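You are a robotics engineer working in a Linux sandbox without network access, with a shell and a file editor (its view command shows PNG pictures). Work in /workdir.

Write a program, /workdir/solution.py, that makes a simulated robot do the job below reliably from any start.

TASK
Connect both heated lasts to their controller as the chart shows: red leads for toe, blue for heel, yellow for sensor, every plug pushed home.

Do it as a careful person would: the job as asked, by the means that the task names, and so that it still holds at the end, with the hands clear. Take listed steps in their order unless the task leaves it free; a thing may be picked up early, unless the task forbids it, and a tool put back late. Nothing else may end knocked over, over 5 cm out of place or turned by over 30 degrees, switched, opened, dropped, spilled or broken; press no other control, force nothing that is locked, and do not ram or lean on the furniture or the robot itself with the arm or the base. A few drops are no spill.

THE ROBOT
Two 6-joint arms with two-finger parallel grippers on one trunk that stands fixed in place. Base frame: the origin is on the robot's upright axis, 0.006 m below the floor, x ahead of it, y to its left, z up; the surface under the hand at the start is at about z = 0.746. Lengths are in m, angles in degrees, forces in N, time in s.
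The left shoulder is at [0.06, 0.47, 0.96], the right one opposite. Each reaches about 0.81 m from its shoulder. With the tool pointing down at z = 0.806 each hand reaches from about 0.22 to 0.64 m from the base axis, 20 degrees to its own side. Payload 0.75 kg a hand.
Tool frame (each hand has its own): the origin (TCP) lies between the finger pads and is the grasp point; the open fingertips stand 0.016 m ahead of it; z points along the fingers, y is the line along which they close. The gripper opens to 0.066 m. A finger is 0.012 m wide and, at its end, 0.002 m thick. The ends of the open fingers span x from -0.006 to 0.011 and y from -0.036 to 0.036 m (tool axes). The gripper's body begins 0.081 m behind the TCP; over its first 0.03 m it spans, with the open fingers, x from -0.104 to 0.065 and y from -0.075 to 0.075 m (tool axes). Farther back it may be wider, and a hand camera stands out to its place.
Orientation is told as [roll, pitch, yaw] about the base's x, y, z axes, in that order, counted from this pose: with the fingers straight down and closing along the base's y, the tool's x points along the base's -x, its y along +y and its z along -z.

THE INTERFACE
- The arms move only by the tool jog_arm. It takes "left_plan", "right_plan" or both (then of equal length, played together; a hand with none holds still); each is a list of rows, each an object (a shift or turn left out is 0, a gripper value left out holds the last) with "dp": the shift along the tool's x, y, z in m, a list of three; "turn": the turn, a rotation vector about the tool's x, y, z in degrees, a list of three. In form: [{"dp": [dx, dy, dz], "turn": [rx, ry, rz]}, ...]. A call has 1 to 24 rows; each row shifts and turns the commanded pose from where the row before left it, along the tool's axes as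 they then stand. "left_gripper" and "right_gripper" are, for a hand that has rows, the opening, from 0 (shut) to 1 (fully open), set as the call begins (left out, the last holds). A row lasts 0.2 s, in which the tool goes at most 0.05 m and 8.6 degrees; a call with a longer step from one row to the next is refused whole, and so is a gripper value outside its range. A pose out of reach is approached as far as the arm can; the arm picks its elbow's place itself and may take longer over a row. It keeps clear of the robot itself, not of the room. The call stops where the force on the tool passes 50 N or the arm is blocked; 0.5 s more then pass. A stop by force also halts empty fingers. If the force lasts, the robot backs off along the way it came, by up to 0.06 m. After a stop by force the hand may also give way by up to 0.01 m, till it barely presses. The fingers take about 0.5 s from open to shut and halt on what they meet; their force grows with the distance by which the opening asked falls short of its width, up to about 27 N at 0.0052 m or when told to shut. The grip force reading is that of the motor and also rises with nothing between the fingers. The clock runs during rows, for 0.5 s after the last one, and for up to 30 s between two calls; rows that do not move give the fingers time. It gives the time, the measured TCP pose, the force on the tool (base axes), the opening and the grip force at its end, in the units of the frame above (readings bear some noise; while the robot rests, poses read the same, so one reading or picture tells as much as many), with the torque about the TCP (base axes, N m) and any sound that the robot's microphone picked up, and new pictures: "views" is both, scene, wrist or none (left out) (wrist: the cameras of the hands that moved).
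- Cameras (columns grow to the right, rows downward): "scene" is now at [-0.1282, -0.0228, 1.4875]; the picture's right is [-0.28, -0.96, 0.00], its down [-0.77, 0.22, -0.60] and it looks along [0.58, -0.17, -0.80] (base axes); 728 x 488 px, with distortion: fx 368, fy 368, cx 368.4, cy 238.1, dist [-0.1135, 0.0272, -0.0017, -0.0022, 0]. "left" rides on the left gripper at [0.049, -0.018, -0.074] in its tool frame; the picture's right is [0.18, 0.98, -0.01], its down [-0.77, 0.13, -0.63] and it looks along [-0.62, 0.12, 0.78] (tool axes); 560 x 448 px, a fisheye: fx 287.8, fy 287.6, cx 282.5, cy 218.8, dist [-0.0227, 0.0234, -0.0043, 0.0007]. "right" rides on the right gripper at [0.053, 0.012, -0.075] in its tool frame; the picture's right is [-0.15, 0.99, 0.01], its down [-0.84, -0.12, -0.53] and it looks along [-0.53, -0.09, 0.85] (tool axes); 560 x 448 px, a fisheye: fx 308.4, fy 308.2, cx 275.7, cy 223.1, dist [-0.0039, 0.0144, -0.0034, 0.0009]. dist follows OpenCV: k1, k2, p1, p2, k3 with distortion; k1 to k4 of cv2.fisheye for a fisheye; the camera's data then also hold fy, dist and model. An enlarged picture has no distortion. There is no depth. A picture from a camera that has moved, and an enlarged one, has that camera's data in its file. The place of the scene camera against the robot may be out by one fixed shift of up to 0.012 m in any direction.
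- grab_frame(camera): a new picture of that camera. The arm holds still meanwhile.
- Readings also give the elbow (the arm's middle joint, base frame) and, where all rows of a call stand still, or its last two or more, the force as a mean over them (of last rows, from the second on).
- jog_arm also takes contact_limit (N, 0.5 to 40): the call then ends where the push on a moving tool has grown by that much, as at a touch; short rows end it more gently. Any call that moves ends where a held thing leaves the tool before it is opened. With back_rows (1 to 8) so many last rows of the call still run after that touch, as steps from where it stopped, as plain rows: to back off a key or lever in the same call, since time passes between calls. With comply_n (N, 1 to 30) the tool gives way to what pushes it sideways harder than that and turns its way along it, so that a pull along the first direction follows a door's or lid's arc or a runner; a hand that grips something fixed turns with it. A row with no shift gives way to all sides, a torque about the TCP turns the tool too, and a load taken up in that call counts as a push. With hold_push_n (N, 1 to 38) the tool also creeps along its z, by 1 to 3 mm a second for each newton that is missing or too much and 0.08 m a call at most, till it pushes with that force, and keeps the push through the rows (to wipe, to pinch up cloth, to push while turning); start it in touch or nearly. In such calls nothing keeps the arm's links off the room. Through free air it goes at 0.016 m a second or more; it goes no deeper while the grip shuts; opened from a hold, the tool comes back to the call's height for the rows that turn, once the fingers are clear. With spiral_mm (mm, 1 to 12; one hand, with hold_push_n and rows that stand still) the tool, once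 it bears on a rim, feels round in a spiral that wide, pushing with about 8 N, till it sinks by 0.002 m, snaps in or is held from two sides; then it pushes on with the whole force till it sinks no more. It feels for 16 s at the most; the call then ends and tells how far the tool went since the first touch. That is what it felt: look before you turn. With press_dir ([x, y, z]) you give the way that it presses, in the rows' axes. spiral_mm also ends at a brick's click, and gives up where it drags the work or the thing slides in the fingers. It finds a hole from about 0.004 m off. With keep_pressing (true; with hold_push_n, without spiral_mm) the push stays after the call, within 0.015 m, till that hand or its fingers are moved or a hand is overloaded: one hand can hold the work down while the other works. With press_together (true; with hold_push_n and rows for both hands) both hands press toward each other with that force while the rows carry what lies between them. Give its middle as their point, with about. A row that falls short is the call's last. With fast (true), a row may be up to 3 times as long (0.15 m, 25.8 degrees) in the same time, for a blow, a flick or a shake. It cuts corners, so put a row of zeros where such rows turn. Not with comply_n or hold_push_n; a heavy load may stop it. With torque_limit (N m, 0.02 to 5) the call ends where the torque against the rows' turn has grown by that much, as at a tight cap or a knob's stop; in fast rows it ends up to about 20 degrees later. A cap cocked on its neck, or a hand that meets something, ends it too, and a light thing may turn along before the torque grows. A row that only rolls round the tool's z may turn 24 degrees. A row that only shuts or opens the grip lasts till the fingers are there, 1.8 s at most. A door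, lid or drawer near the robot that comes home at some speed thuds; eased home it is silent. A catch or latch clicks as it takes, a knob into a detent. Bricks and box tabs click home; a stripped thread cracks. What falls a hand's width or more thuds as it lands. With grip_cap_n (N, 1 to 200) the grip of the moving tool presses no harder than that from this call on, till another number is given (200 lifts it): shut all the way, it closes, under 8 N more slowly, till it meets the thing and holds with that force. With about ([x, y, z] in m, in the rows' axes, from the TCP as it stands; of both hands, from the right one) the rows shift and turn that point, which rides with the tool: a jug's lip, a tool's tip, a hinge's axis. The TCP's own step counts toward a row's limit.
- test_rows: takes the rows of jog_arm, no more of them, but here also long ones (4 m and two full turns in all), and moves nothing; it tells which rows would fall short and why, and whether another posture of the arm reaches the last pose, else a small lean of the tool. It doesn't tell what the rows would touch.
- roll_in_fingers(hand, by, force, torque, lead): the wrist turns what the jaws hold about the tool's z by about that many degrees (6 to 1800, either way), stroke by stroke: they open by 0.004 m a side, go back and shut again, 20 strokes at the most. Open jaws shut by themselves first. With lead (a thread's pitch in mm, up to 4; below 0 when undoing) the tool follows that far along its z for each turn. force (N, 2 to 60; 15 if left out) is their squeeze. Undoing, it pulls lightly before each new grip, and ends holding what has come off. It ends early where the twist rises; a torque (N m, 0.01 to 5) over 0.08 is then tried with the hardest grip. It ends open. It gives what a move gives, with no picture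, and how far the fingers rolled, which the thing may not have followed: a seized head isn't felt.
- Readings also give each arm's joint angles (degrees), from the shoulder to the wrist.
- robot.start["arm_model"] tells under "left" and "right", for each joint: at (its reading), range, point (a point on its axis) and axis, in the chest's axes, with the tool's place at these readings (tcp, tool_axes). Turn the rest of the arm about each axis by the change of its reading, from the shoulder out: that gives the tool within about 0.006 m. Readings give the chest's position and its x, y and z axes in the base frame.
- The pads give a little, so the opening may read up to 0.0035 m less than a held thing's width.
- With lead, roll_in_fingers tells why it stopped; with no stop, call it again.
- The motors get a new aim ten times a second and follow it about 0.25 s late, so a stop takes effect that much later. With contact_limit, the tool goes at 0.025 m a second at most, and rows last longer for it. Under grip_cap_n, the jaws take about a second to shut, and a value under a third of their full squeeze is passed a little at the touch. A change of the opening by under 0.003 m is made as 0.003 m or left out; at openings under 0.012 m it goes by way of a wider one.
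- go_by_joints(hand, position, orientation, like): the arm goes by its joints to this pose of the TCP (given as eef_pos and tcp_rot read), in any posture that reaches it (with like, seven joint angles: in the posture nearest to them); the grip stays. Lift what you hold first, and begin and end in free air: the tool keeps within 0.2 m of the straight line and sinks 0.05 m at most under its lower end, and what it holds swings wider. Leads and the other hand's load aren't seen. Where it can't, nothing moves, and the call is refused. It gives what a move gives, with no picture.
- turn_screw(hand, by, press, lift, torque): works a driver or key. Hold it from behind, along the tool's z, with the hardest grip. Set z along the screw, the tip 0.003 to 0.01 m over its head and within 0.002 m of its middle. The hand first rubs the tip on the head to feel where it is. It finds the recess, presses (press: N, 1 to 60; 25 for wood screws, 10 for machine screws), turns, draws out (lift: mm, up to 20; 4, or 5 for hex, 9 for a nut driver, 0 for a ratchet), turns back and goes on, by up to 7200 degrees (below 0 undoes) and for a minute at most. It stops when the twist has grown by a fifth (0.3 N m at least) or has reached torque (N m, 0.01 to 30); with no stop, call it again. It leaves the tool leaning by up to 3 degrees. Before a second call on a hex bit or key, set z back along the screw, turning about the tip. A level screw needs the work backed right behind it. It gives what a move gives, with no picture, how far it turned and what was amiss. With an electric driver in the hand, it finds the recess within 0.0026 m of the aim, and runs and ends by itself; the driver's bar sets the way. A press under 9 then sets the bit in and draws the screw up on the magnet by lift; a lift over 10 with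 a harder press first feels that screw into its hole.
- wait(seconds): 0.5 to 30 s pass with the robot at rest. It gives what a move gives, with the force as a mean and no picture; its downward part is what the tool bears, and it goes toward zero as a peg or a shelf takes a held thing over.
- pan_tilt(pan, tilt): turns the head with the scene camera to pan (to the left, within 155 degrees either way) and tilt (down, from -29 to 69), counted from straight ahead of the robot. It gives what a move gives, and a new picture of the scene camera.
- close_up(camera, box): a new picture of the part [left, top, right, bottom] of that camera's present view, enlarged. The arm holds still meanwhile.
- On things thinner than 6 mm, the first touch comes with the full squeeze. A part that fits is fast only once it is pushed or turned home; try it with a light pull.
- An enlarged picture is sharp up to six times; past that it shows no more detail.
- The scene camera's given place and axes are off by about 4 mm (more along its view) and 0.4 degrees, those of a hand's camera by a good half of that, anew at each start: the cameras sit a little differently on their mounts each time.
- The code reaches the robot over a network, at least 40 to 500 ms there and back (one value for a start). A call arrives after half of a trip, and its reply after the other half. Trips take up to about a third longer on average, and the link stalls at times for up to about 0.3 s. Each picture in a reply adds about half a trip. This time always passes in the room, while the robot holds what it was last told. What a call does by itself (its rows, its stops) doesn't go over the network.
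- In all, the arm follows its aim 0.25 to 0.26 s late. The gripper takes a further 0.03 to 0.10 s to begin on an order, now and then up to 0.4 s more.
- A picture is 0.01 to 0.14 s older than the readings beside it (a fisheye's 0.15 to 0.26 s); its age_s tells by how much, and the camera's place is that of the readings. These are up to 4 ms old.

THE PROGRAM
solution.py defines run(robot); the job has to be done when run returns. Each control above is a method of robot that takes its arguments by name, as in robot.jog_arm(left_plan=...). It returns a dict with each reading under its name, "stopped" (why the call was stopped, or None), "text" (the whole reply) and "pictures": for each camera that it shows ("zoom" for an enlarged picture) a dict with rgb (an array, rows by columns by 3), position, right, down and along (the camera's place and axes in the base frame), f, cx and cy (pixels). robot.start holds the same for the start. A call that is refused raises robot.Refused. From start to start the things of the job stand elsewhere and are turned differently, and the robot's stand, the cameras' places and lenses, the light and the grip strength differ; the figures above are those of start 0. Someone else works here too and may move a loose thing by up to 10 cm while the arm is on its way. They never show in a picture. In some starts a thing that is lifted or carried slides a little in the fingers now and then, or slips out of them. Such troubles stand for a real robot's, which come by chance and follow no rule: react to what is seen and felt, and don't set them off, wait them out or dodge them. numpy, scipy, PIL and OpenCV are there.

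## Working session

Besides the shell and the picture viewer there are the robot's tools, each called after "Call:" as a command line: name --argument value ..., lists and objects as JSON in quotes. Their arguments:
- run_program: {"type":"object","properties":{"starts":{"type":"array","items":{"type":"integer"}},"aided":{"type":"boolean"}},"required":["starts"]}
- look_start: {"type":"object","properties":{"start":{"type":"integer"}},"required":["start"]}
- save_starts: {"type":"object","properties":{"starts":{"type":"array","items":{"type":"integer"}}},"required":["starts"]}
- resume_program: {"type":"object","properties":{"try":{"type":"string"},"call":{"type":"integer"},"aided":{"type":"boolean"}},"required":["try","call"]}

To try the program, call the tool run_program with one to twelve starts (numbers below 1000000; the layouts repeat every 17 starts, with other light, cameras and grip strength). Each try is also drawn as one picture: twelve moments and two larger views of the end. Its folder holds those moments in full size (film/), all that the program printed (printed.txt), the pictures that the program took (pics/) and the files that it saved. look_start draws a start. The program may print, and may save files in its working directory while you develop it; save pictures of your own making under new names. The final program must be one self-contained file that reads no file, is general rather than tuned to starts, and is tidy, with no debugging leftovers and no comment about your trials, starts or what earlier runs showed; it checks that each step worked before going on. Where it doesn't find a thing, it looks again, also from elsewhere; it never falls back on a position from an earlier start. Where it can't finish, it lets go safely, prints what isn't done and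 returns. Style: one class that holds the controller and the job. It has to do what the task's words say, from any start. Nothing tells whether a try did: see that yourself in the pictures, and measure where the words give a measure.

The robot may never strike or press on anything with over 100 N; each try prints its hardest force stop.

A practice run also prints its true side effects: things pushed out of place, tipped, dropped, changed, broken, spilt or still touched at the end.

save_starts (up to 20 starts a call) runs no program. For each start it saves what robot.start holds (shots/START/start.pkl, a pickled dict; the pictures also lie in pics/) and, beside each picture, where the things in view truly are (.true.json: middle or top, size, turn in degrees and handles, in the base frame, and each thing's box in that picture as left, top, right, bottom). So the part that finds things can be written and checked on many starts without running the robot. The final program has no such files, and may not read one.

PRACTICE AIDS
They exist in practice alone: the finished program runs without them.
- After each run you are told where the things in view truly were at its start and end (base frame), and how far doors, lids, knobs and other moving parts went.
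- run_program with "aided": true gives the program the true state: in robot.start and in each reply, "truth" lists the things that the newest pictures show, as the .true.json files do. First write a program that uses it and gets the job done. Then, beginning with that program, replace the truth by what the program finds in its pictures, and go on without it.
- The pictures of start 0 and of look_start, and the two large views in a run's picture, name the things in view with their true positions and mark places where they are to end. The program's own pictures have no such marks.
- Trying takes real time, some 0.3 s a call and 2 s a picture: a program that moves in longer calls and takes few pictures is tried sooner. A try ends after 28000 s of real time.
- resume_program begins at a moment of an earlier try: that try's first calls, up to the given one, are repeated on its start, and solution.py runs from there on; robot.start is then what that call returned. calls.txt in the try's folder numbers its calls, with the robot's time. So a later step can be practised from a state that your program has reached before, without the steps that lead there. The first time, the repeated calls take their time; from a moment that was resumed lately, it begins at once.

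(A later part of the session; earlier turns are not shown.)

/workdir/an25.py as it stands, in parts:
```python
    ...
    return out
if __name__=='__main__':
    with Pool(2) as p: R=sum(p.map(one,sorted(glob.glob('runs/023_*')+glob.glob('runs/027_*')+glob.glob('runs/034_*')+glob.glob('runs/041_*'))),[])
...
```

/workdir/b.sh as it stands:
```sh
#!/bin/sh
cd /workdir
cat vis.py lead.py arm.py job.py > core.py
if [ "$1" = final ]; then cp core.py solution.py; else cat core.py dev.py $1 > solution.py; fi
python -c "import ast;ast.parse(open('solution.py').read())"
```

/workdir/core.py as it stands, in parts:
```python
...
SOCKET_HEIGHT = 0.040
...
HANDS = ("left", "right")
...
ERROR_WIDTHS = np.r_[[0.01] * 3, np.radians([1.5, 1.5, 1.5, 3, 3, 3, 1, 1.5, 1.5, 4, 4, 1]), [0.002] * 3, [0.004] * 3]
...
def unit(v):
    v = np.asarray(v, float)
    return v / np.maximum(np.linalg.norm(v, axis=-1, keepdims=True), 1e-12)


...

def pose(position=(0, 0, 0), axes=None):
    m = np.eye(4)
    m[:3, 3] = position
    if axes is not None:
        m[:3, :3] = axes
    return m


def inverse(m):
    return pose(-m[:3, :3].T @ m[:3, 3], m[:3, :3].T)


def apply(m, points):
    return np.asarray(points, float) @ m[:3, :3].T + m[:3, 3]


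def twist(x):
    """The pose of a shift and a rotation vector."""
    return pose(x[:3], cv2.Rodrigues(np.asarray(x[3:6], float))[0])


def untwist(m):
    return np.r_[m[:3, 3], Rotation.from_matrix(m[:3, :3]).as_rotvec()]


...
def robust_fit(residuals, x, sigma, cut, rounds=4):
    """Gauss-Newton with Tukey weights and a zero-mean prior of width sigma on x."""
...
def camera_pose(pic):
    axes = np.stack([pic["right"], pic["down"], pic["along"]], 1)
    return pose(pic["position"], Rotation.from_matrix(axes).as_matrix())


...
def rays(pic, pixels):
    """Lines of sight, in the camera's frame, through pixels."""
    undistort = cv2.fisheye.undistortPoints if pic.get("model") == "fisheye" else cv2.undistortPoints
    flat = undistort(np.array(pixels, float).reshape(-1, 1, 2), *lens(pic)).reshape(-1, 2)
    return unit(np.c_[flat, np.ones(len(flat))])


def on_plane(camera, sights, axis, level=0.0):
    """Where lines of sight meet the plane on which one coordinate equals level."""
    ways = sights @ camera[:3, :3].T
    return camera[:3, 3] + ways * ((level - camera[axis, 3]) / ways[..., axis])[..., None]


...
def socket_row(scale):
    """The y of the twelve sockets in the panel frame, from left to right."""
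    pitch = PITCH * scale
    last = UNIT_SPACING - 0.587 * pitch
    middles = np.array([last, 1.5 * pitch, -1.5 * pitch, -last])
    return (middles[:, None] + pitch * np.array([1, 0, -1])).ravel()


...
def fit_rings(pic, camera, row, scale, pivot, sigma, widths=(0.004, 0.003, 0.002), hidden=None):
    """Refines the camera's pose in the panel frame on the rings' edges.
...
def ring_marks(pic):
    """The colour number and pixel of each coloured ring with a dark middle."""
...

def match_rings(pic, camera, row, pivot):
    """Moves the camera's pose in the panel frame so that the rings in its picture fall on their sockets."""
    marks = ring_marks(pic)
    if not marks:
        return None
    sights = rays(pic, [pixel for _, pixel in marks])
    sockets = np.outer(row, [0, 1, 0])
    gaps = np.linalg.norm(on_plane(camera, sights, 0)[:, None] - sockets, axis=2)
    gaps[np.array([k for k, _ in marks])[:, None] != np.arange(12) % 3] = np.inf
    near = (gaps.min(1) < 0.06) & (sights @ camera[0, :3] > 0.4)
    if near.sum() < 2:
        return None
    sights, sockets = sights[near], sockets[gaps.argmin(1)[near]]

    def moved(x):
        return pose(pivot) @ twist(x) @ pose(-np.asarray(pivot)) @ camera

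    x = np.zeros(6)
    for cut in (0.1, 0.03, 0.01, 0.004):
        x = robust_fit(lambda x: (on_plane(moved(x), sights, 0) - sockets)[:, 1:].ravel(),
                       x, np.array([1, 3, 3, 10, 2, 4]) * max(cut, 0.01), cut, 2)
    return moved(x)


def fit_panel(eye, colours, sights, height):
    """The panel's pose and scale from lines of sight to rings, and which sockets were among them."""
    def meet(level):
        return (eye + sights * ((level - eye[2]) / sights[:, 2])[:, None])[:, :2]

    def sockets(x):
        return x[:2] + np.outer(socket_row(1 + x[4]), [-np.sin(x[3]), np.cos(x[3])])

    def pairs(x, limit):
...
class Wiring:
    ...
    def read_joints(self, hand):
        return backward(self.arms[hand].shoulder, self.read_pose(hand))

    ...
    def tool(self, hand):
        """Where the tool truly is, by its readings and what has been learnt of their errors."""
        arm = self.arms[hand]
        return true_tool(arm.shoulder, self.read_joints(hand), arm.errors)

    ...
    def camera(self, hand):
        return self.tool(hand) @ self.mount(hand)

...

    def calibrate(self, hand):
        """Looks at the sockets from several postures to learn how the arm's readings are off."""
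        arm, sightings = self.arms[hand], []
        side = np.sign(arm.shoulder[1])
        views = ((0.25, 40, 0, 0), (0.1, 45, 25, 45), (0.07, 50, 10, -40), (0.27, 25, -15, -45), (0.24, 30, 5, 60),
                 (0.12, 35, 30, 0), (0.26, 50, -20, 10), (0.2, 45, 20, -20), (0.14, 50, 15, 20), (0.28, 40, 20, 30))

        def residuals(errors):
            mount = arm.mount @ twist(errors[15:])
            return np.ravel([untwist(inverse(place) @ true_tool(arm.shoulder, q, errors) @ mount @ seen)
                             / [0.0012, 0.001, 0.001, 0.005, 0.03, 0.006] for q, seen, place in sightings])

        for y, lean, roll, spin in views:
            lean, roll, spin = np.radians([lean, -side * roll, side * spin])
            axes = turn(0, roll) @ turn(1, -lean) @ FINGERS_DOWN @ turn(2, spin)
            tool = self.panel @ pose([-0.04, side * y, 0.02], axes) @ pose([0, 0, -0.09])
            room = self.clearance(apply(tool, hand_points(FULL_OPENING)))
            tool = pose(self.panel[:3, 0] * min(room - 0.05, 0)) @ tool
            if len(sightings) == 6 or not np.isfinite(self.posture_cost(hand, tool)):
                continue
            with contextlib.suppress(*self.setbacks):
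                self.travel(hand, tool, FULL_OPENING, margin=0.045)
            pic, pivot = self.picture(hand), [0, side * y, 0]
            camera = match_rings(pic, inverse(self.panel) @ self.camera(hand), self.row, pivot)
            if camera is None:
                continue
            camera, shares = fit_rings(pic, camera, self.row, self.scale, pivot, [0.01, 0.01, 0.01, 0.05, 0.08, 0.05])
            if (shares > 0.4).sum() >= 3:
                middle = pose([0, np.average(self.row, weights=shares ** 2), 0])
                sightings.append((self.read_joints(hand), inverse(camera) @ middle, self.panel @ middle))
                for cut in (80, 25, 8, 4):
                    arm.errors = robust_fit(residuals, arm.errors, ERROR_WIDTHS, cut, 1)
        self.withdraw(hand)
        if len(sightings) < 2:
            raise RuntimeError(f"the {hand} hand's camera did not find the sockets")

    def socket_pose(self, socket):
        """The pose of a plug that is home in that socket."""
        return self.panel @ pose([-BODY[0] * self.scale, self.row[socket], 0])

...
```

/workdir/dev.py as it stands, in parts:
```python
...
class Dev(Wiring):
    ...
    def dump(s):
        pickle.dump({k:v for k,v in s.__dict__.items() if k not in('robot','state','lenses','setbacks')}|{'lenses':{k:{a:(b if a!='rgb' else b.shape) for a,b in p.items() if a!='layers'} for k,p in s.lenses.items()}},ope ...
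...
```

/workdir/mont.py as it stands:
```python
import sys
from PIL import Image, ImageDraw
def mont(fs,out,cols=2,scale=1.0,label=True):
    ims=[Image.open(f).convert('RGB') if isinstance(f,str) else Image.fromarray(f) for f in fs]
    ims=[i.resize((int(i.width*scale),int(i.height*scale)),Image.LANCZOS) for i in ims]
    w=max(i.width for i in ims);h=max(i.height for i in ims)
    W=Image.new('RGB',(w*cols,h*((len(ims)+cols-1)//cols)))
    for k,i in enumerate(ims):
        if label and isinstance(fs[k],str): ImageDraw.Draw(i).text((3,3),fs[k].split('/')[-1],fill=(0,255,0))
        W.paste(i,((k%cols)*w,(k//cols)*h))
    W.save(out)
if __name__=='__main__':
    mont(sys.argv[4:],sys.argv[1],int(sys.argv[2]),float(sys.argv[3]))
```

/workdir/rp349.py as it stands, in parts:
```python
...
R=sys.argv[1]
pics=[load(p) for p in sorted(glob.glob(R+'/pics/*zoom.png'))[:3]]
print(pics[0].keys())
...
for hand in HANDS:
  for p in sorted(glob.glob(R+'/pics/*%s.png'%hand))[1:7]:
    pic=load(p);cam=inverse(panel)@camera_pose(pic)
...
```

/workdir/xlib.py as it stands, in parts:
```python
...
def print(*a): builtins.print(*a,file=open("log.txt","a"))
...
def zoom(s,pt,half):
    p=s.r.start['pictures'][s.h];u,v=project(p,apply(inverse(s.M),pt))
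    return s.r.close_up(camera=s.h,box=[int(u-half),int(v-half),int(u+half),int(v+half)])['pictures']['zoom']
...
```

```bash
cd /workdir; cat > rp2.py <<'E'
import sys,json,glob,pickle,numpy as np,cv2
import core
from core import *
np.set_printoptions(suppress=True,precision=2,linewidth=200)
def load(p):
    d=json.load(open(p.replace('.png','.json')));d['rgb']=cv2.imread(p)[:,:,::-1].copy();return d
R='runs/049_start349'
st=pickle.load(open('shots/349/start.pkl','rb'))
class W(Wiring):
    def travel(s,h,*a,**k):
        p=s.q[h].pop(0);s.pic=load(p);print(p[-13:]);s.rp=camera_pose(s.pic)@inverse(s.arms[h].mount)
        print('   wanted-tool',untwist(inverse(a[0])@s.tool(h))*[1e3,1e3,1e3,57,57,57], 'err',s.arms[h].errors/ERROR_WIDTHS)
    def read_pose(s,h): return s.rp if hasattr(s,'rp') else super().read_pose(h)
    def picture(s,h): return s.pic
    def withdraw(s,h): pass
w=W(SimpleNamespace(start=st,Refused=KeyError))
pics=[load(p) for p in sorted(glob.glob(R+'/pics/*zoom.png'))[:3]]
marks=[(k,camera_pose(pic)[:3,:3]@rays(pic,px)[0]) for pic in pics for k,px in ring_marks(pic)]
f=fit_panel(np.array(pics[0]['position']),*map(np.array,zip(*marks)),0.782)
w.panel,w.scale=f[:2];w.row=socket_row(w.scale);w.bench=w.panel[2,3]-SOCKET_HEIGHT*w.scale
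w.q={h:sorted(glob.glob(R+'/pics/*%s.png'%h))[1:] for h in HANDS}
fr=core.fit_rings
def g(*a,**k):
    r=fr(*a,**k);print('   shares',r[1]);return r
core.fit_rings=g
for h in HANDS: w.calibrate(h)
E
python rp2.py 2>&1 | tail -40; grep -h CAL runs/04[1367]_*/log.txt | awk '{print}' | cut -c1-190 | head -40
```

```text
/009_left.png
   wanted-tool [ 0.33  0.04  0.   -0.12  0.04  0.53] err [0. 0. 0. 0. 0. 0. 0. 0. 0. 0. 0. 0. 0. 0. 0. 0. 0. 0. 0. 0. 0.]
   shares [0.78 0.86 0.78 0.84 0.69 0.19 0.   0.   0.   0.   0.   0.  ]
/011_left.png
   wanted-tool [-1.1   0.19 -0.45 -0.16 -0.08 -0.11] err [ 0.34 -0.47  0.12 -0.17 -0.01 -0.37  0.53  0.2   0.39  0.    0.01  0.12  0.05 -0.    0.   -0.11  0.02  0.05 -0.02  0.    0.05]
   shares [0.   0.78 0.73 0.86 0.75 0.67 0.58 0.58 0.25 0.   0.   0.  ]
/014_left.png
   wanted-tool [-1.5  -0.41  0.12  0.3  -0.06  0.35] err [ 0.31 -0.48  0.22 -0.16  0.08 -0.29  0.79  0.11  0.1   0.   -0.13  0.11  0.09 -0.26  0.    0.01  0.03  0.11 -0.05 -0.02 -0.02]
   shares [0.05 0.3  0.5  0.73 0.86 0.83 0.27 0.   0.   0.   0.   0.  ]
/016_left.png
   wanted-tool [-0.34 -0.99 -0.15  0.44 -0.2  -0.32] err [ 0.3  -0.35  0.19 -0.31  0.19 -0.51  0.86  0.15  0.01  0.   -0.13  0.16  0.06 -0.33  0.    0.66 -0.34 -0.25  0.35  0.36  0.22]
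   shares [0.59 0.77 0.77 0.   0.   0.   0.   0.   0.   0.   0.   0.  ]
/019_left.png
   wanted-tool [-0.82 -0.94 -1.67  0.1  -0.03 -0.27] err [ 0.42 -0.5   0.38 -0.37  0.15 -0.33  1.02  0.15 -0.2   0.   -0.22  0.04  0.05 -0.28  0.    0.96 -0.25 -0.3   0.27  0.38  0.18]
   shares [0.78 0.72 0.73 0.34 0.28 0.   0.   0.   0.   0.   0.   0.  ]
/021_left.png
   wanted-tool [ 0.26 -0.15  0.57 -0.14 -0.06  0.24] err [ 0.39 -0.5   0.38 -0.33  0.24 -0.4   1.07  0.13 -0.21  0.   -0.16  0.08 -0.05 -0.33  0.    1.19 -0.32 -0.42  0.33  0.49  0.23]
   shares [0.88 0.78 0.8  0.52 0.33 0.   0.   0.   0.   0.   0.   0.  ]
027_right.png
   wanted-tool [ 2.15  0.33  1.01  0.22 -0.02 -0.3 ] err [0. 0. 0. 0. 0. 0. 0. 0. 0. 0. 0. 0. 0. 0. 0. 0. 0. 0. 0. 0. 0.]
   shares [0.   0.   0.   0.   0.   0.02 0.41 0.09 0.08 0.28 0.03 0.03]
029_right.png
   wanted-tool [-0.46 -2.01  0.04  0.39  0.08  0.52] err [0. 0. 0. 0. 0. 0. 0. 0. 0. 0. 0. 0. 0. 0. 0. 0. 0. 0. 0. 0. 0.]
   shares [0.   0.   0.   0.   0.05 0.52 0.5  0.53 0.08 0.02 0.03 0.  ]
032_right.png
   wanted-tool [ -1.87  17.6  -11.02  -3.02  -1.95  -2.61] err [ 0.14  0.46 -0.02  0.62 -0.3  -0.61 -0.74 -0.22 -0.36  0.    0.14  0.2   0.04 -0.03  0.    0.07 -0.    0.06 -0.04  0.06 -0.  ]
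   shares [0.   0.   0.   0.   0.   0.   0.   0.   0.   0.78 0.75 0.62]
034_right.png
   wanted-tool [-9.63 -2.75 -7.18  1.51 -1.17 -4.16] err [-0.16  0.11 -0.01  0.53 -0.34 -0.32 -0.87  0.1  -0.6   0.    0.16  0.1   0.05  0.04  0.    0.03 -0.01 -0.04 -0.07  0.05 -0.02]
   shares [0.   0.   0.   0.   0.   0.03 0.06 0.25 0.52 0.62 0.77 0.52]
037_right.png
   wanted-tool [-16.46  11.36  -7.3   -0.03  -4.1   -5.4 ] err [-0.09  0.68 -0.1   0.92 -0.13 -0.22 -1.43  0.35 -0.54  0.    0.04  0.13  0.2   0.46  0.    0.18  0.67  0.79 -0.44  0.06 -0.05]
   shares [0.   0.   0.   0.   0.   0.   0.   0.   0.08 0.86 0.89 0.81]
040_right.png
   wanted-tool [-15.95  18.81   8.57  -2.37  -3.91  -9.79] err [ 1.25  0.25 -0.49  1.09 -0.11 -0.52 -1.96  0.21 -1.35  0.   -0.01 -0.21  0.35  0.34  0.   -0.14  0.65  0.34 -0.3   0.08 -0.06]
   shares [0.   0.   0.   0.27 0.5  0.59 0.81 0.81 0.8  0.91 0.84 0.  ]
  20 CAL left [-0.3 -1.1 -4. ] [ 1.   0.1 -0.1 -1.4  2.5 -1.4] [-0.2  0.1  0.1  1.2] [0.9 1.  2.4] [-0.1  0.   0. ] [5, 7, 5, 3, 4, 4] panel [ 565.4 -121.1  787.8] [0.  0.  5.4] 1.041
  39 CAL right [ 1.4 -3.3 -3.5] [ 0.9 -0.2  0.2 -0.6 -0.6 -2.7] [-0.1 -0.1  1.  -0.9] [-0.5  1.7  2.3] [-0.2  0.  -0. ] [3, 4, 0, 3, 4, 9, 3] panel [ 565.4 -121.1  787.8] [0.  0.  5.4] 1.041
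  20 CAL left [-3.2 13.1  2.7] [ 0.2 -0.5  0.2 -3.5 -0.5  1.9] [ 0.1 -0.5 -0.6 -0.8] [1.7 1.3 0.4] [-0.1  0.   0. ] [5, 6, 5, 3, 3, 4] panel [536.9 -28.1 785.1] [ 0.   0.  11.3] 0.969
  35 CAL right [-1.6  5.8  0.4] [ 0.1 -0.1  0.3  1.2 -0.2 -0.2] [ 0.  -0.1 -0.3 -1. ] [0.7 0.8 1.2] [-0.  0. -0.] [6, 3, 5, 5, 3, 4] panel [536.9 -28.1 785.1] [ 0.   0.  11.3] 0.969
  21 CAL left [-0.4 -4.4 -0.9] [-0.   0.2 -0.7  0.4  2.3  1.1] [-0.1  0.5 -0.4  0.4] [0.2 1.7 2.7] [-0.1 -0.   0. ] [5, 6, 6, 3, 4, 5] panel [ 533.3 -150.3  793.1] [  0.    0.  -11.4] 1.015
  39 CAL right [-0.4 -4.6  2.2] [ 0.7 -0.  -0.1 -1.3  0.   1.6] [ 0.1 -0.2  0.7 -1.2] [ 0.4  0.2 -0. ] [-0. -0. -0.] [5, 5, 3, 4, 3, 5] panel [ 533.3 -150.3  793.1] [  0.    0.  -11.4] 1.015
  20 CAL left [ 6.9 14.2 -2.7] [ 0.  -0.3 -0.  -1.3 -1.  -0. ] [ 0.  -0.5 -0.6 -0.4] [ 1.6  0.2 -1.1] [-0.  0.  0.] [5, 8, 5, 3, 4, 5] panel [486.9 -39.4 782.4] [0.  0.  7.9] 0.979
  35 CAL right [ 8.1  9.8 -6.4] [ 0.9  0.5 -0.7 -1.2  1.   3.4] [ 0.  0. -0. -1.] [ 0.6 -0.1  1.6] [0.1 0.1 0.1] [5, 6, 3, 4, 3, 6] panel [486.9 -39.4 782.4] [0.  0.  7.9] 0.979
  20 CAL left [ 3.2  6.5 -0.8] [ 0.1  0.1 -0.2 -0.9  1.7  1.3] [ 0.  -0.3 -0.   0.6] [0.5 1.9 0.6] [-0.2  0.  -0. ] [5, 8, 6, 4, 5, 5] panel [554.1 -73.2 773.9] [0.  0.  9.1] 0.986
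  37 CAL right [-0.2  8.2  0.3] [ 0.2  0.5  0.1 -1.2  0.4 -0.3] [-0.2  0.1  0.3 -1.3] [1.  1.4 1.6] [-0.1 -0.  -0. ] [4, 5, 5, 3, 6, 7] panel [554.1 -73.2 773.9] [0.  0.  9.1] 0.986
  20 CAL left [-13.6  -8.4   4.9] [ 0.6  0.2  0.3 -2.5 -3.4  0.1] [ 0.   0.3 -0.3  0.3] [0.3 1.2 0.8] [-0.1  0.   0. ] [6, 6, 3, 5, 3, 8] panel [499.2  -5.6 780.4] [0.  0.  0.4] 1.038
  38 CAL right [-1.9 -7.1  5.7] [ 0.7 -0.2  0.4 -1.8 -1.  -3.6] [-0.  -0.4  0.5 -0.2] [ 0.4  0.6 -0.5] [-0.  0. -0.] [6, 5, 3, 5, 3, 4] panel [499.2  -5.6 780.4] [0.  0.  0.4] 1.038
  20 CAL left [-0.7 -5.5 -3.7] [-1.8  0.4 -0.3  3.1  0.5 -1.2] [-0.3 -0.1  0.7 -1.8] [0.9 1.1 1.5] [ 0.  0. -0.] [6, 7, 5, 3, 4, 3] panel [523.  -60.8 781.9] [ 0.  0. -4.] 0.971
  38 CAL right [-2.8 -1.6 -2.8] [ 2.   0.6 -0.1 -5.1  0.7 -3.2] [ 0.   0.1 -0.4 -2.7] [ 1.9 -0.9 -1.1] [0.1 0.1 0. ] [6, 5, 3, 4, 3, 3] panel [523.  -60.8 781.9] [ 0.  0. -4.] 0.971
  20 CAL left [-8.8 -9.6  6.9] [-0.9  0.2  0.1  0.2 -2.   4. ] [-0.4 -0.7  0.6 -1.8] [ 1.9  1.2 -2. ] [-0.   0.1  0. ] [7, 5, 3, 5, 5, 3] panel [527.3  15.9 787.4] [0.  0.  6.6] 1.032
  34 CAL right [ -2.6 -16.7   4.8] [-1.1 -0.   0.6  5.2 -0.  -3.1] [ 0.1 -0.  -0.8 -0.6] [-0.5  2.4  1.8] [-0. -0. -0.] [5, 5, 4, 3, 4, 3] panel [527.3  15.9 787.4] [0.  0.  6.6] 1.032
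  20 CAL left [  6.9  -6.5 -10.1] [-0.7  0.5 -0.3  1.6 -0.8 -0.5] [ 0.1 -0.   0.3 -0.4] [ 0.4 -0.3  0.4] [ 0.  0. -0.] [6, 7, 5, 3, 4, 5] panel [508.5  -9.9 769.4] [0.  0.  4.3] 1.026
  38 CAL right [  8.2  -6.7 -13.5] [-0.4  0.3 -0.2  1.3  0.1  2.2] [ 0.   0.3 -0.9 -0. ] [-1.8 -0.5  1.9] [ 0.1 -0.   0. ] [5, 7, 3, 4, 3, 4] panel [508.5  -9.9 769.4] [0.  0.  4.3] 1.026
  24 CAL left [-1.4  0.1 -1.1] [ 0.4  0.1  0.2 -1.2  1.3 -0.4] [-0.1 -0.1  0.5  0.3] [ 3.4 -0.3 -1.5] [-0.1  0.1  0. ] [5, 6, 3, 4, 3, 4] panel [525.3  19.1 786.6] [ 0.   0.  -5.4] 1.022
  38 CAL right [-8.3 -1.3 -5.2] [ 0.2  0.   0.2  0.6 -0.9  1.3] [ 0.5  0.1  0.2 -0.8] [ 1.1 -0.4 -0.1] [-0.1  0.   0. ] [5, 6, 5, 3, 4, 5] panel [525.3  19.1 786.6] [ 0.   0.  -5.4] 1.022
  20 CAL left [12.   2.7 -6.1] [ 0.1  0.1 -0.4 -1.2  0.9  1.2] [-0.  -0.3  0.5 -0. ] [0.2 0.8 0. ] [-0. -0. -0.] [5, 8, 5, 3, 4, 3] panel [564.2   0.8 768.5] [0.  0.  0.5] 0.988
  34 CAL right [ 6.7  1.1 -6.9] [ 0.2  0.2 -0.3 -1.3  0.4  0.9] [ 0.1 -0.2  0.9  0.7] [ 1.   1.  -0.1] [-0.1  0.   0. ] [4, 8, 4, 3, 4, 3] panel [564.2   0.8 768.5] [0.  0.  0.5] 0.988
  20 CAL left [-7.6  2.3 -3.1] [-0.4  0.1  0.2 -0.9 -0.9  0. ] [ 0.1 -0.3 -0.1 -1.2] [-0.2  1.1 -0.2] [-0.1  0.   0. ] [6, 5, 6, 3, 4, 5] panel [ 529.  -116.4  769.1] [ 0.   0.  -4.4] 0.985
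  35 CAL right [-12.   -2.1  -9. ] [-0.3 -0.1  0.3  2.1 -1.2 -0.5] [ 0.6  0.1  0.2 -1.4] [1.4 0.1 0.3] [0.  0.1 0. ] [6, 7, 3, 5, 4, 3] panel [ 529.  -116.4  769.1] [ 0.   0.  -4.4] 0.985
  20 CAL left [-4.5 -1.6 -2.4] [-0.7 -0.1  0.5 -1.7 -0.8 -0.9] [0.7 0.  0.6 0.9] [2.  1.2 1. ] [-0.1  0.1  0. ] [6, 5, 5, 3, 4, 5] panel [468.4 -56.4 781. ] [0.  0.  8.1] 0.98
  35 CAL right [-7.9 -3.6 -2.9] [ 0.8 -0.1  0.2 -1.3  0.7  3.3] [ 0.6 -0.4  0.5 -2.3] [ 1.6  0.7 -0.2] [0.1 0.  0. ] [6, 6, 3, 3, 3, 3] panel [468.4 -56.4 781. ] [0.  0.  8.1] 0.98
  20 CAL left [-5.1  8.3  3.1] [ 0.4 -0.3  0.3 -1.8 -0.6  2.3] [-0.3 -0.2  0.1  0.2] [ 2.2  0.6 -0. ] [-0.2  0.  -0. ] [5, 7, 6, 5, 5, 3] panel [ 576.  -190.7  776.3] [  0.   0. -11.] 1.04
  35 CAL right [-8.3  5.2 -0.8] [ 0.2 -0.2  0.2 -0.1 -1.5 -0.6] [ 0.3  0.1  0.4 -0.4] [1.7 1.3 1.5] [-0.1  0.  -0. ] [6, 7, 3, 4, 5, 3] panel [ 576.  -190.7  776.3] [  0.   0. -11.] 1.04
  20 CAL left [12.7  3.3 -4.1] [-0.1  0.3 -0.3 -0.9  1.5  1.6] [-0.   0.   0.2  0.5] [1.8 2.  1.7] [-0.1  0.  -0. ] [5, 5, 6, 3, 4, 5] panel [562.  -79.6 770.4] [0.  0.  8.8] 0.986
  37 CAL right [ 3.   3.2 -1.9] [-0.1  0.5 -0.  -1.2  0.3 -0.1] [-0.3 -0.   0.7 -0.5] [-0.1  0.9  1.1] [-0.2 -0.  -0. ] [3, 5, 5, 3, 5, 8] panel [562.  -79.6 770.4] [0.  0.  8.8] 0.986
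  20 CAL left [ 9.  12.  -1.9] [ 1.3 -0.2 -0.2 -5.1  0.7 -3.2] [ 0.2 -0.  -0.5  0.2] [0.6 1.3 1.4] [-0.  0. -0.] [5, 7, 5, 3, 4, 3] panel [516.9 -90.4 779.8] [  0.    0.  -10.7] 1.002
  38 CAL right [10.3  7.1  2.1] [-0.1  0.4  0.  -0.   1.1 -3.1] [-0.  -0.2  0.5  0.8] [0.7 0.6 1.1] [-0.1  0.  -0. ] [6, 7, 3, 5, 3, 4] panel [516.9 -90.4 779.8] [  0.    0.  -10.7] 1.002
  25 CAL left [-9.5  3.6 -9. ] [-0.3  0.  -0.1  1.7 -0.7 -1.7] [-0.  -0.1  0.9  0.5] [-0.2  1.8  1.3] [-0.2 -0.  -0. ] [6, 5, 4, 5, 5, 3] panel [450.4  85.3 772.6] [0.  0.  2.9] 0.964
  39 CAL right [ 3.   4.8 -9.6] [0.6 0.1 0.2 1.  0.4 1.6] [ 0.5  0.3  1.  -0.4] [ 2.2 -0.7  1.4] [0.  0.1 0.1] [5, 7, 6, 3, 3, 5] panel [450.4  85.3 772.6] [0.  0.  2.9] 0.964
  20 CAL left [4.7 4.2 1.4] [-0.7  0.4  0.2  0.6 -2.   4. ] [-0.2 -0.2  0.2 -0.3] [1.7 1.9 0.7] [-0.1  0.   0. ] [6, 5, 3, 3, 4, 3] panel [540.8  31.7 782.7] [0.  0.  6.5] 1.032
  34 CAL right [ 7.8 -3.8 -8.1] [-1.3  0.3 -0.1  4.6  0.2 -2.9] [-0.1  0.6 -0.7  0.9] [0.6 1.  3.6] [-0.1  0.1  0. ] [5, 8, 6, 4, 5, 3] panel [540.8  31.7 782.7] [0.  0.  6.5] 1.032
  20 CAL left [-6.4 -3.   5.7] [-1.4  0.6  0.6  5.5 -1.2  1.9] [-0.2 -0.1  0.2 -1.2] [-0.1  0.1  0. ] [0. 0. 0.] [5, 4, 5, 3, 3, 3] panel [534.2 -90.5 769.7] [  0.   0. -14.] 1.002
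  34 CAL right [ 6.6 -0.1 -1.8] [-0.2 -0.1  0.4  2.9  1.  -0.4] [ 0.2 -0.6  0.3  0.2] [0.8 0.1 0.5] [0. 0. 0.] [5, 5, 3, 3, 3, 6] panel [534.2 -90.5 769.7] [  0.   0. -14.] 1.002
  20 CAL left [ 2.1 -1.2 -2.3] [-0.2  0.6 -0.3 -1.4  1.1  1.2] [-0.  -0.1 -0.1 -0.9] [ 1.5 -0.3 -0.9] [-0.   0.1  0. ] [5, 6, 6, 4, 4, 3] panel [551.3  -4.2 768. ] [0.  0.  0.5] 0.988
  34 CAL right [-1.9 -4.6 -8.2] [ 0.5  0.2 -0.  -1.2  0.6  0.8] [ 0.  -0.  -0.1 -0.5] [-1.2  0.9  1.6] [ 0.  -0.1 -0. ] [5, 7, 6, 3, 5, 3] panel [551.3  -4.2 768. ] [0.  0.  0.5] 0.988
```

```bash
cd /workdir; nproc; cat > mk_cal.py <<'E'
import sys,json,glob,pickle,numpy as np,cv2,os
from core import *
from multiprocessing import Pool
def load(p):
    d=json.load(open(p.replace('.png','.json')));d['rgb']=cv2.imread(p)[:,:,::-1].copy();return d
def one(R):
    z=sorted(glob.glob(R+'/pics/00*zoom.png'))[:3]
    if len(z)<3: return []
    pics=[load(p) for p in z]
    marks=[(k,camera_pose(pic)[:3,:3]@rays(pic,px)[0]) for pic in pics for k,px in ring_marks(pic)]
    if not marks: return []
    f=fit_panel(np.array(pics[0]['position']),*map(np.array,zip(*marks)),0.782)
    if not f or len(f[2])<9: return []
    panel,scale=f[:2];row=socket_row(scale);out=[]
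    for hand in HANDS:
        ps=[p for p in sorted(glob.glob(R+'/pics/0[0-4]?_%s.png'%hand))][1:7]
        for p in ps:
            pic=load(p);cam=inverse(panel)@camera_pose(pic)
            piv=[0,(cam[:3,3]+0.1*cam[:3,2])[1],0]
            c=match_rings(pic,cam,row,piv);sh=np.zeros(12)
            if c is not None:
                for _ in range(2): c,sh=fit_rings(pic,c,row,scale,piv,[0.01,0.01,0.01,0.05,0.08,0.05])
            out.append(dict(p=p,read=cam,true=c if (sh>.4).sum()>=3 else None,sh=sh,scale=scale,piv=piv,hand=hand,npanel=len(f[2])))
    return out
if __name__=='__main__':
    Rs=sorted(glob.glob('runs/04[13679]_*'))
    D=sum(Pool(4).map(one,Rs),[]);pickle.dump(D,open('cal.pkl','wb'))
    print(len(Rs),len(D),sum(d['true'] is None for d in D));print([d['p'][5:] for d in D if d['true'] is None])
    a=np.array([np.degrees(np.linalg.norm(untwist(inverse(d['read'])@d['true'])[3:])) for d in D if d['true'] is not None])
    print(np.percentile(a,[10,50,90,99,100]),np.bincount([d['npanel'] for d in D]))
E
time python mk_cal.py
```

```text
2
60 716 4
['041_start282/pics/020_left.png', '049_start349/pics/027_right.png', '049_start349/pics/032_right.png', '049_start349/pics/037_right.png']
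[ 1.29554682  2.52536024  5.88887831  9.83557283 10.81175412] [  0   0   0   0   0   0   0   0   0   0   0  36 680]
real	0m17.648s
user	0m33.554s
sys	0m0.913s
```

```bash
cd /workdir; cat > t_cal.py <<'E'
import sys,json,glob,pickle,numpy as np,cv2,time
import core
from core import *
from multiprocessing import Pool
def load(p):
    d=json.load(open(p.replace('.png','.json')));d['rgb']=cv2.imread(p)[:,:,::-1].copy();return d
def new_match(pic, camera, row):
    marks = ring_marks(pic)
    if not marks:
        return None
    sights, sockets = rays(pic, [pixel for _, pixel in marks]), np.outer(row, [0, 1, 0])
    fitting = (np.array([k for k, _ in marks])[:, None] == np.arange(12) % 3) & (sights @ camera[0, :3] > 0.4)[:, None]

    def pairs(camera, limit):
        return np.nonzero(fitting & (cdist(on_plane(camera, sights, 0), sockets) < limit))

    best, most = None, 1
    for mark, socket in zip(*pairs(camera, 0.1)):
        spot = on_plane(camera, sights[mark], 0)

        def moved(x):
            return pose(sockets[socket]) @ twist(x) @ pose(-spot) @ camera

        x = np.zeros(6)
        for limit in (0.04, 0.02, 0.01, 0.004):
            seen, which = pairs(moved(x), limit)
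            x = robust_fit(lambda x: (on_plane(moved(x), sights[seen], 0) - sockets[which])[:, 1:].ravel(),
                           x, [0.02, 0.02, 0.02, 0.15, 0.04, 0.1], 1.5 * limit, 2)
        score = len(pairs(moved(x), 0.003)[0]) - np.sum((spot - sockets[socket]) ** 2) / 0.01
        if score > most:
            best, most = moved(x), score
    return best
def old(pic,cam,row,sc,piv):
    c=match_rings(pic,cam,row,piv)
    if c is None: return None,None
    return fit_rings(pic,c,row,sc,piv,[0.01,0.01,0.01,0.05,0.08,0.05])
def new(pic,cam,row,sc,piv):
    c=new_match(pic,cam,row)
    if c is None: return None,None
    return fit_rings(pic,c,row,sc,piv,[0.01,0.01,0.01,0.05,0.08,0.05])
def one(a):
    i,d=a;rng=np.random.default_rng(i);pic=load(d['p']);row=socket_row(d['scale']);res=[]
    m=ring_marks(pic);core.ring_marks=globals()['ring_marks']=lambda p:m
    for ang in (0,5,10,14):
        c=d['true']
        if ang==0: cam=d['read']
        else:
            w=apply(c,[0,0,0]);cam=pose(w+rng.normal(size=3)*0.0012*ang)@twist(np.r_[0,0,0,unit(rng.normal(size=3))*np.radians(ang)])@pose(-w)@c
        for f in (old,new):
            r,sh=f(pic,cam,row,d['scale'],d['piv'])
            if r is None or (sh>.4).sum()<3: res.append(1)
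            else:
                e=untwist(pose(-np.array(d['piv']))@r@inverse(c)@pose(d['piv']))
                res.append(0 if np.abs(e[:3]).max()<0.005 and abs(e[3])<0.02 and abs(e[5])<0.03 else 3 if abs(e[1])>0.02 else 2)
    core.ring_marks=globals()['ring_marks']=RM
    return res
RM=ring_marks
if __name__=='__main__':
    D=[d for d in pickle.load(open('cal.pkl','rb')) if d['true'] is not None]
    R=np.array(Pool(2).map(one,list(enumerate(D))))
    for j in range(R.shape[1]): print((0,5,10,14)[j//2],'old new'.split()[j%2],np.bincount(R[:,j],minlength=4))
E
time OMP_NUM_THREADS=1 python t_cal.py
```

```text
0 old [710   2   0   0]
0 new [712   0   0   0]
5 old [712   0   0   0]
5 new [712   0   0   0]
10 old [573 126  13   0]
10 new [690  19   3   0]
14 old [289 418   5   0]
14 new [573 131   8   0]
real	0m51.307s
user	1m39.939s
sys	0m1.492s
```

```bash
cd /workdir; python - <<'E'
s=open('t_cal.py').read()
s=s.replace('''def old(pic,cam,row,sc,piv):
    c=match_rings(pic,cam,row,piv)
    if c is None: return None,None
    return fit_rings(pic,c,row,sc,piv,[0.01,0.01,0.01,0.05,0.08,0.05])''','''def old(pic,cam,row,sc,piv):
    c=new_match(pic,cam,row,[0.04,0.02,0.02,0.3,0.02,0.2],(0.05,0.03,0.015,0.008,0.004))
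    if c is None: return None,None
    return fit_rings(pic,c,row,sc,piv,[0.01,0.01,0.01,0.05,0.08,0.05])''')
s=s.replace('''    c=new_match(pic,cam,row)
''','''    c=new_match(pic,cam,row,[0.1,0.02,0.02,0.6,0.02,0.4],(0.05,0.03,0.015,0.008,0.004))
''').replace('def new_match(pic, camera, row)','def new_match(pic, camera, row,SG,LM)').replace('(0.04, 0.02, 0.01, 0.004)','LM').replace('[0.02, 0.02, 0.02, 0.15, 0.04, 0.1]','SG')
open('t_cal.py','w').write(s)
E
time OMP_NUM_THREADS=1 python t_cal.py
```

```text
0 old [712   0   0   0]
0 new [712   0   0   0]
5 old [712   0   0   0]
5 new [712   0   0   0]
10 old [710   1   1   0]
10 new [710   2   0   0]
14 old [679  32   1   0]
14 new [679  32   1   0]
real	1m8.713s
user	2m13.709s
sys	0m1.523s
```

```bash
cd /workdir; cat ed.py; python - <<'E'
import re
s=open('vis.py').read()
a=s.index('def match_rings');b=s.index('def fit_panel')
s=s[:a]+'''def match_rings(pic, camera, row):
    """Moves the camera's pose in the panel frame so that most rings in its picture fall on sockets of their colour."""
    marks = ring_marks(pic)
    if not marks:
        return None
    colours, pixels = map(np.array, zip(*marks))
    sights, sockets = rays(pic, pixels), np.outer(row, [0, 1, 0])
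    fitting = (colours[:, None] == np.arange(12) % 3) & (sights @ camera[0, :3] > 0.4)[:, None]

    def pairs(camera, limit):
        return np.nonzero(fitting & (cdist(on_plane(camera, sights, 0), sockets) < limit))

    best, most = None, 1
    for mark, socket in zip(*pairs(camera, 0.1)):
        spot, x = on_plane(camera, sights[mark], 0), np.zeros(6)

        def moved(x):
            return pose(sockets[socket]) @ twist(x) @ pose(-spot) @ camera

        for limit in (0.05, 0.03, 0.015, 0.008, 0.004):
            seen, which = pairs(moved(x), limit)
            x = robust_fit(lambda x: (on_plane(moved(x), sights[seen], 0) - sockets[which])[:, 1:].ravel(),
                           x, [0.04, 0.02, 0.02, 0.3, 0.02, 0.2], 1.5 * limit, 2)
        score = len(pairs(moved(x), 0.003)[0]) - np.linalg.norm(spot - sockets[socket]) / 0.1
        if score > most:
            best, most = moved(x), score
    return best


'''+s[b:]
open('vis.py','w').write(s)
s=open('job.py').read()
a=s.index('    def calibrate');b=s.index('    def socket_pose')
t=s[a:b]
t=t.replace('arm, sightings = self.arms[hand], []','arm, sightings = self.arms[hand], {}')
t=t.replace('''                             / [0.0012, 0.001, 0.001, 0.005, 0.03, 0.006] for q, seen, place in sightings])''','''                             / [0.0012, 0.001, 0.001, 0.005, 0.03, 0.006] for q, seen, place in sightings.values()])''')
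t=t.replace('''        for y, lean, roll, spin in views:
''','''        for view in 2 * views:
            y, lean, roll, spin = view
''')
t=t.replace('if len(sightings) == 6 or not','if len(sightings) == 6 or view in sightings or not')
t=t.replace('self.camera(hand), self.row, pivot)','self.camera(hand), self.row)')
t=t.replace('sightings.append((self.read_joints(hand), inverse(camera) @ middle, self.panel @ middle))','sightings[view] = (self.read_joints(hand), inverse(camera) @ middle, self.panel @ middle)')
open('job.py','w').write(s[:a]+t+s[b:]);print(t)
E
./b.sh; awk 'length>120' core.py; python rp2.py | grep shares; cat runs/049_start346/printed.txt; grep -v "jog_arm$\|close_up$\|grab_frame$\|go_by_joints$" runs/049_start346/calls.txt | head -20; ls runs/049_start346/film
```

```text
def sub(f,a,b,n=1):
    s=open(f).read();assert s.count(a)>=1,(f,a);open(f,'w').write(s.replace(a,b) if n==0 else s.replace(a,b,n))
def between(f,a,b,new):
    s=open(f).read();i=s.index(a);j=s.index(b,i) if b else len(s);open(f,'w').write(s[:i]+new+s[j:])
    def calibrate(self, hand):
        """Looks at the sockets from several postures to learn how the arm's readings are off."""
        arm, sightings = self.arms[hand], {}
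        side = np.sign(arm.shoulder[1])
        views = ((0.25, 40, 0, 0), (0.1, 45, 25, 45), (0.07, 50, 10, -40), (0.27, 25, -15, -45), (0.24, 30, 5, 60),
                 (0.12, 35, 30, 0), (0.26, 50, -20, 10), (0.2, 45, 20, -20), (0.14, 50, 15, 20), (0.28, 40, 20, 30))

        def residuals(errors):
            mount = arm.mount @ twist(errors[15:])
            return np.ravel([untwist(inverse(place) @ true_tool(arm.shoulder, q, errors) @ mount @ seen)
                             / [0.0012, 0.001, 0.001, 0.005, 0.03, 0.006] for q, seen, place in sightings.values()])

        for view in 2 * views:
            y, lean, roll, spin = view
            lean, roll, spin = np.radians([lean, -side * roll, side * spin])
            axes = turn(0, roll) @ turn(1, -lean) @ FINGERS_DOWN @ turn(2, spin)
            tool = self.panel @ pose([-0.04, side * y, 0.02], axes) @ pose([0, 0, -0.09])
            room = self.clearance(apply(tool, hand_points(FULL_OPENING)))
            tool = pose(self.panel[:3, 0] * min(room - 0.05, 0)) @ tool
            if len(sightings) == 6 or view in sightings or not np.isfinite(self.posture_cost(hand, tool)):
                continue
            with contextlib.suppress(*self.setbacks):
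                self.travel(hand, tool, FULL_OPENING, margin=0.045)
            pic, pivot = self.picture(hand), [0, side * y, 0]
            camera = match_rings(pic, inverse(self.panel) @ self.camera(hand), self.row)
            if camera is None:
                continue
            camera, shares = fit_rings(pic, camera, self.row, self.scale, pivot, [0.01, 0.01, 0.01, 0.05, 0.08, 0.05])
            if (shares > 0.4).sum() >= 3:
                middle = pose([0, np.average(self.row, weights=shares ** 2), 0])
                sightings[view] = (self.read_joints(hand), inverse(camera) @ middle, self.panel @ middle)
                for cut in (80, 25, 8, 4):
                    arm.errors = robust_fit(residuals, arm.errors, ERROR_WIDTHS, cut, 1)
        self.withdraw(hand)
        if len(sightings) < 2:
            raise RuntimeError(f"the {hand} hand's camera did not find the sockets")


   shares [0.75 0.83 0.78 0.86 0.66 0.2  0.   0.   0.   0.   0.   0.  ]
   shares [0.   0.8  0.75 0.89 0.77 0.66 0.61 0.53 0.27 0.   0.   0.  ]
   shares [0.05 0.25 0.48 0.77 0.86 0.86 0.23 0.   0.   0.   0.   0.  ]
   shares [0.62 0.73 0.78 0.   0.   0.   0.   0.   0.   0.   0.   0.  ]
   shares [0.78 0.73 0.7  0.36 0.23 0.   0.   0.   0.   0.   0.   0.  ]
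   shares [0.89 0.84 0.78 0.41 0.38 0.   0.   0.   0.   0.   0.   0.  ]
   shares [0.   0.   0.   0.   0.12 0.28 0.41 0.66 0.75 0.78 0.81 0.72]
   shares [0.   0.   0.   0.03 0.2  0.59 0.69 0.86 0.84 0.75 0.   0.  ]
   shares [0.   0.   0.   0.   0.   0.   0.   0.   0.   0.8  0.77 0.59]
   shares [0.   0.   0.   0.   0.   0.03 0.08 0.17 0.5  0.77 0.8  0.55]
   shares [0.   0.   0.   0.   0.   0.   0.   0.   0.06 0.86 0.86 0.78]
   shares [0.   0.   0.02 0.28 0.5  0.61 0.8  0.81 0.84 0.89 0.86 0.  ]
All twelve plugs are home.
3 5.5 s pan_tilt
00_0s.png
01_61s.png
02_153s.png
03_248s.png
04_389s.png
05_606s.png
06_927s.png
07_1146s.png
08_1420s.png
09_1754s.png
10_2398s.png
11_2799s.png
```

View /workdir/runs/049_start346/film.png

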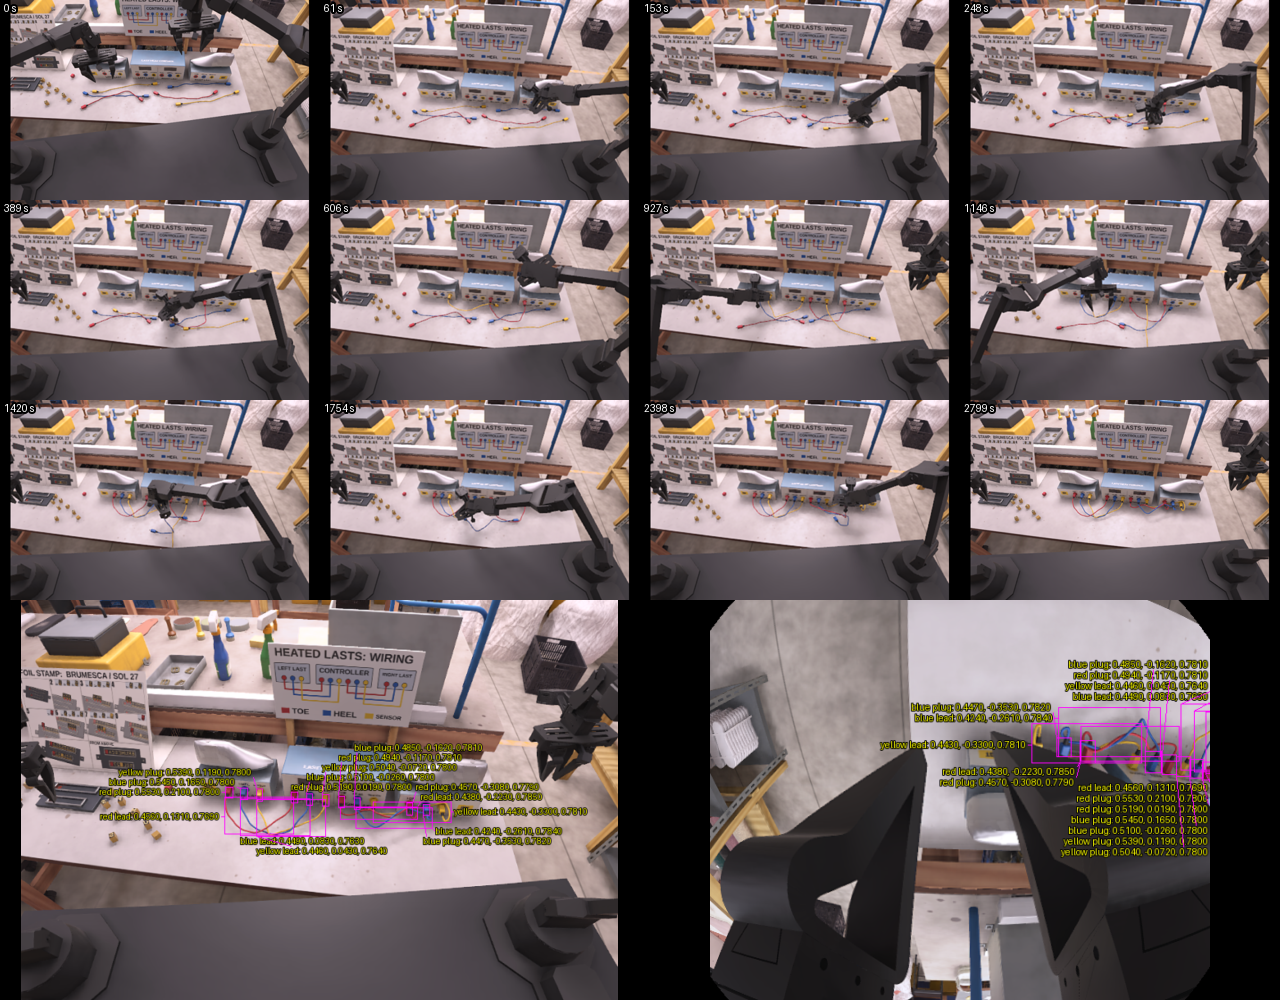

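```bash
cd /workdir; ls runs/049_start346/pics/*.png | wc -l; python - <<'E'
import json,glob
L=[p for p in sorted(glob.glob('/workdir/runs/049_start346/pics/*zoom.json'),key=lambda p:int(p.split('/')[-1].split('_')[0])) if json.load(open(p))['position'][2]>1.3]
print(len(L),[p.split('/')[-1][:-10] for p in L[1::3]])
open('/tmp/l.txt','w').write(' '.join(p[:-4]+'png' for p in L[-2:]))
E
python mont.py /tmp/m.png 2 1 $(cat /tmp/l.txt)
```

```text
342
153 ['005', '052', '074', '106', '129', '150', '187', '221', '240', '256', '270', '300', '312', '328', '346', '386', '416', '447', '477', '495', '525', '540', '557', '596', '623', '653', '669', '704', '742', '782', '800', '813', '829', '858', '894', '912', '940', '957', '992', '1012', '1031', '1056', '1075', '1092', '1124', '1141', '1186', '1216', '1253', '1269', '1299']
```

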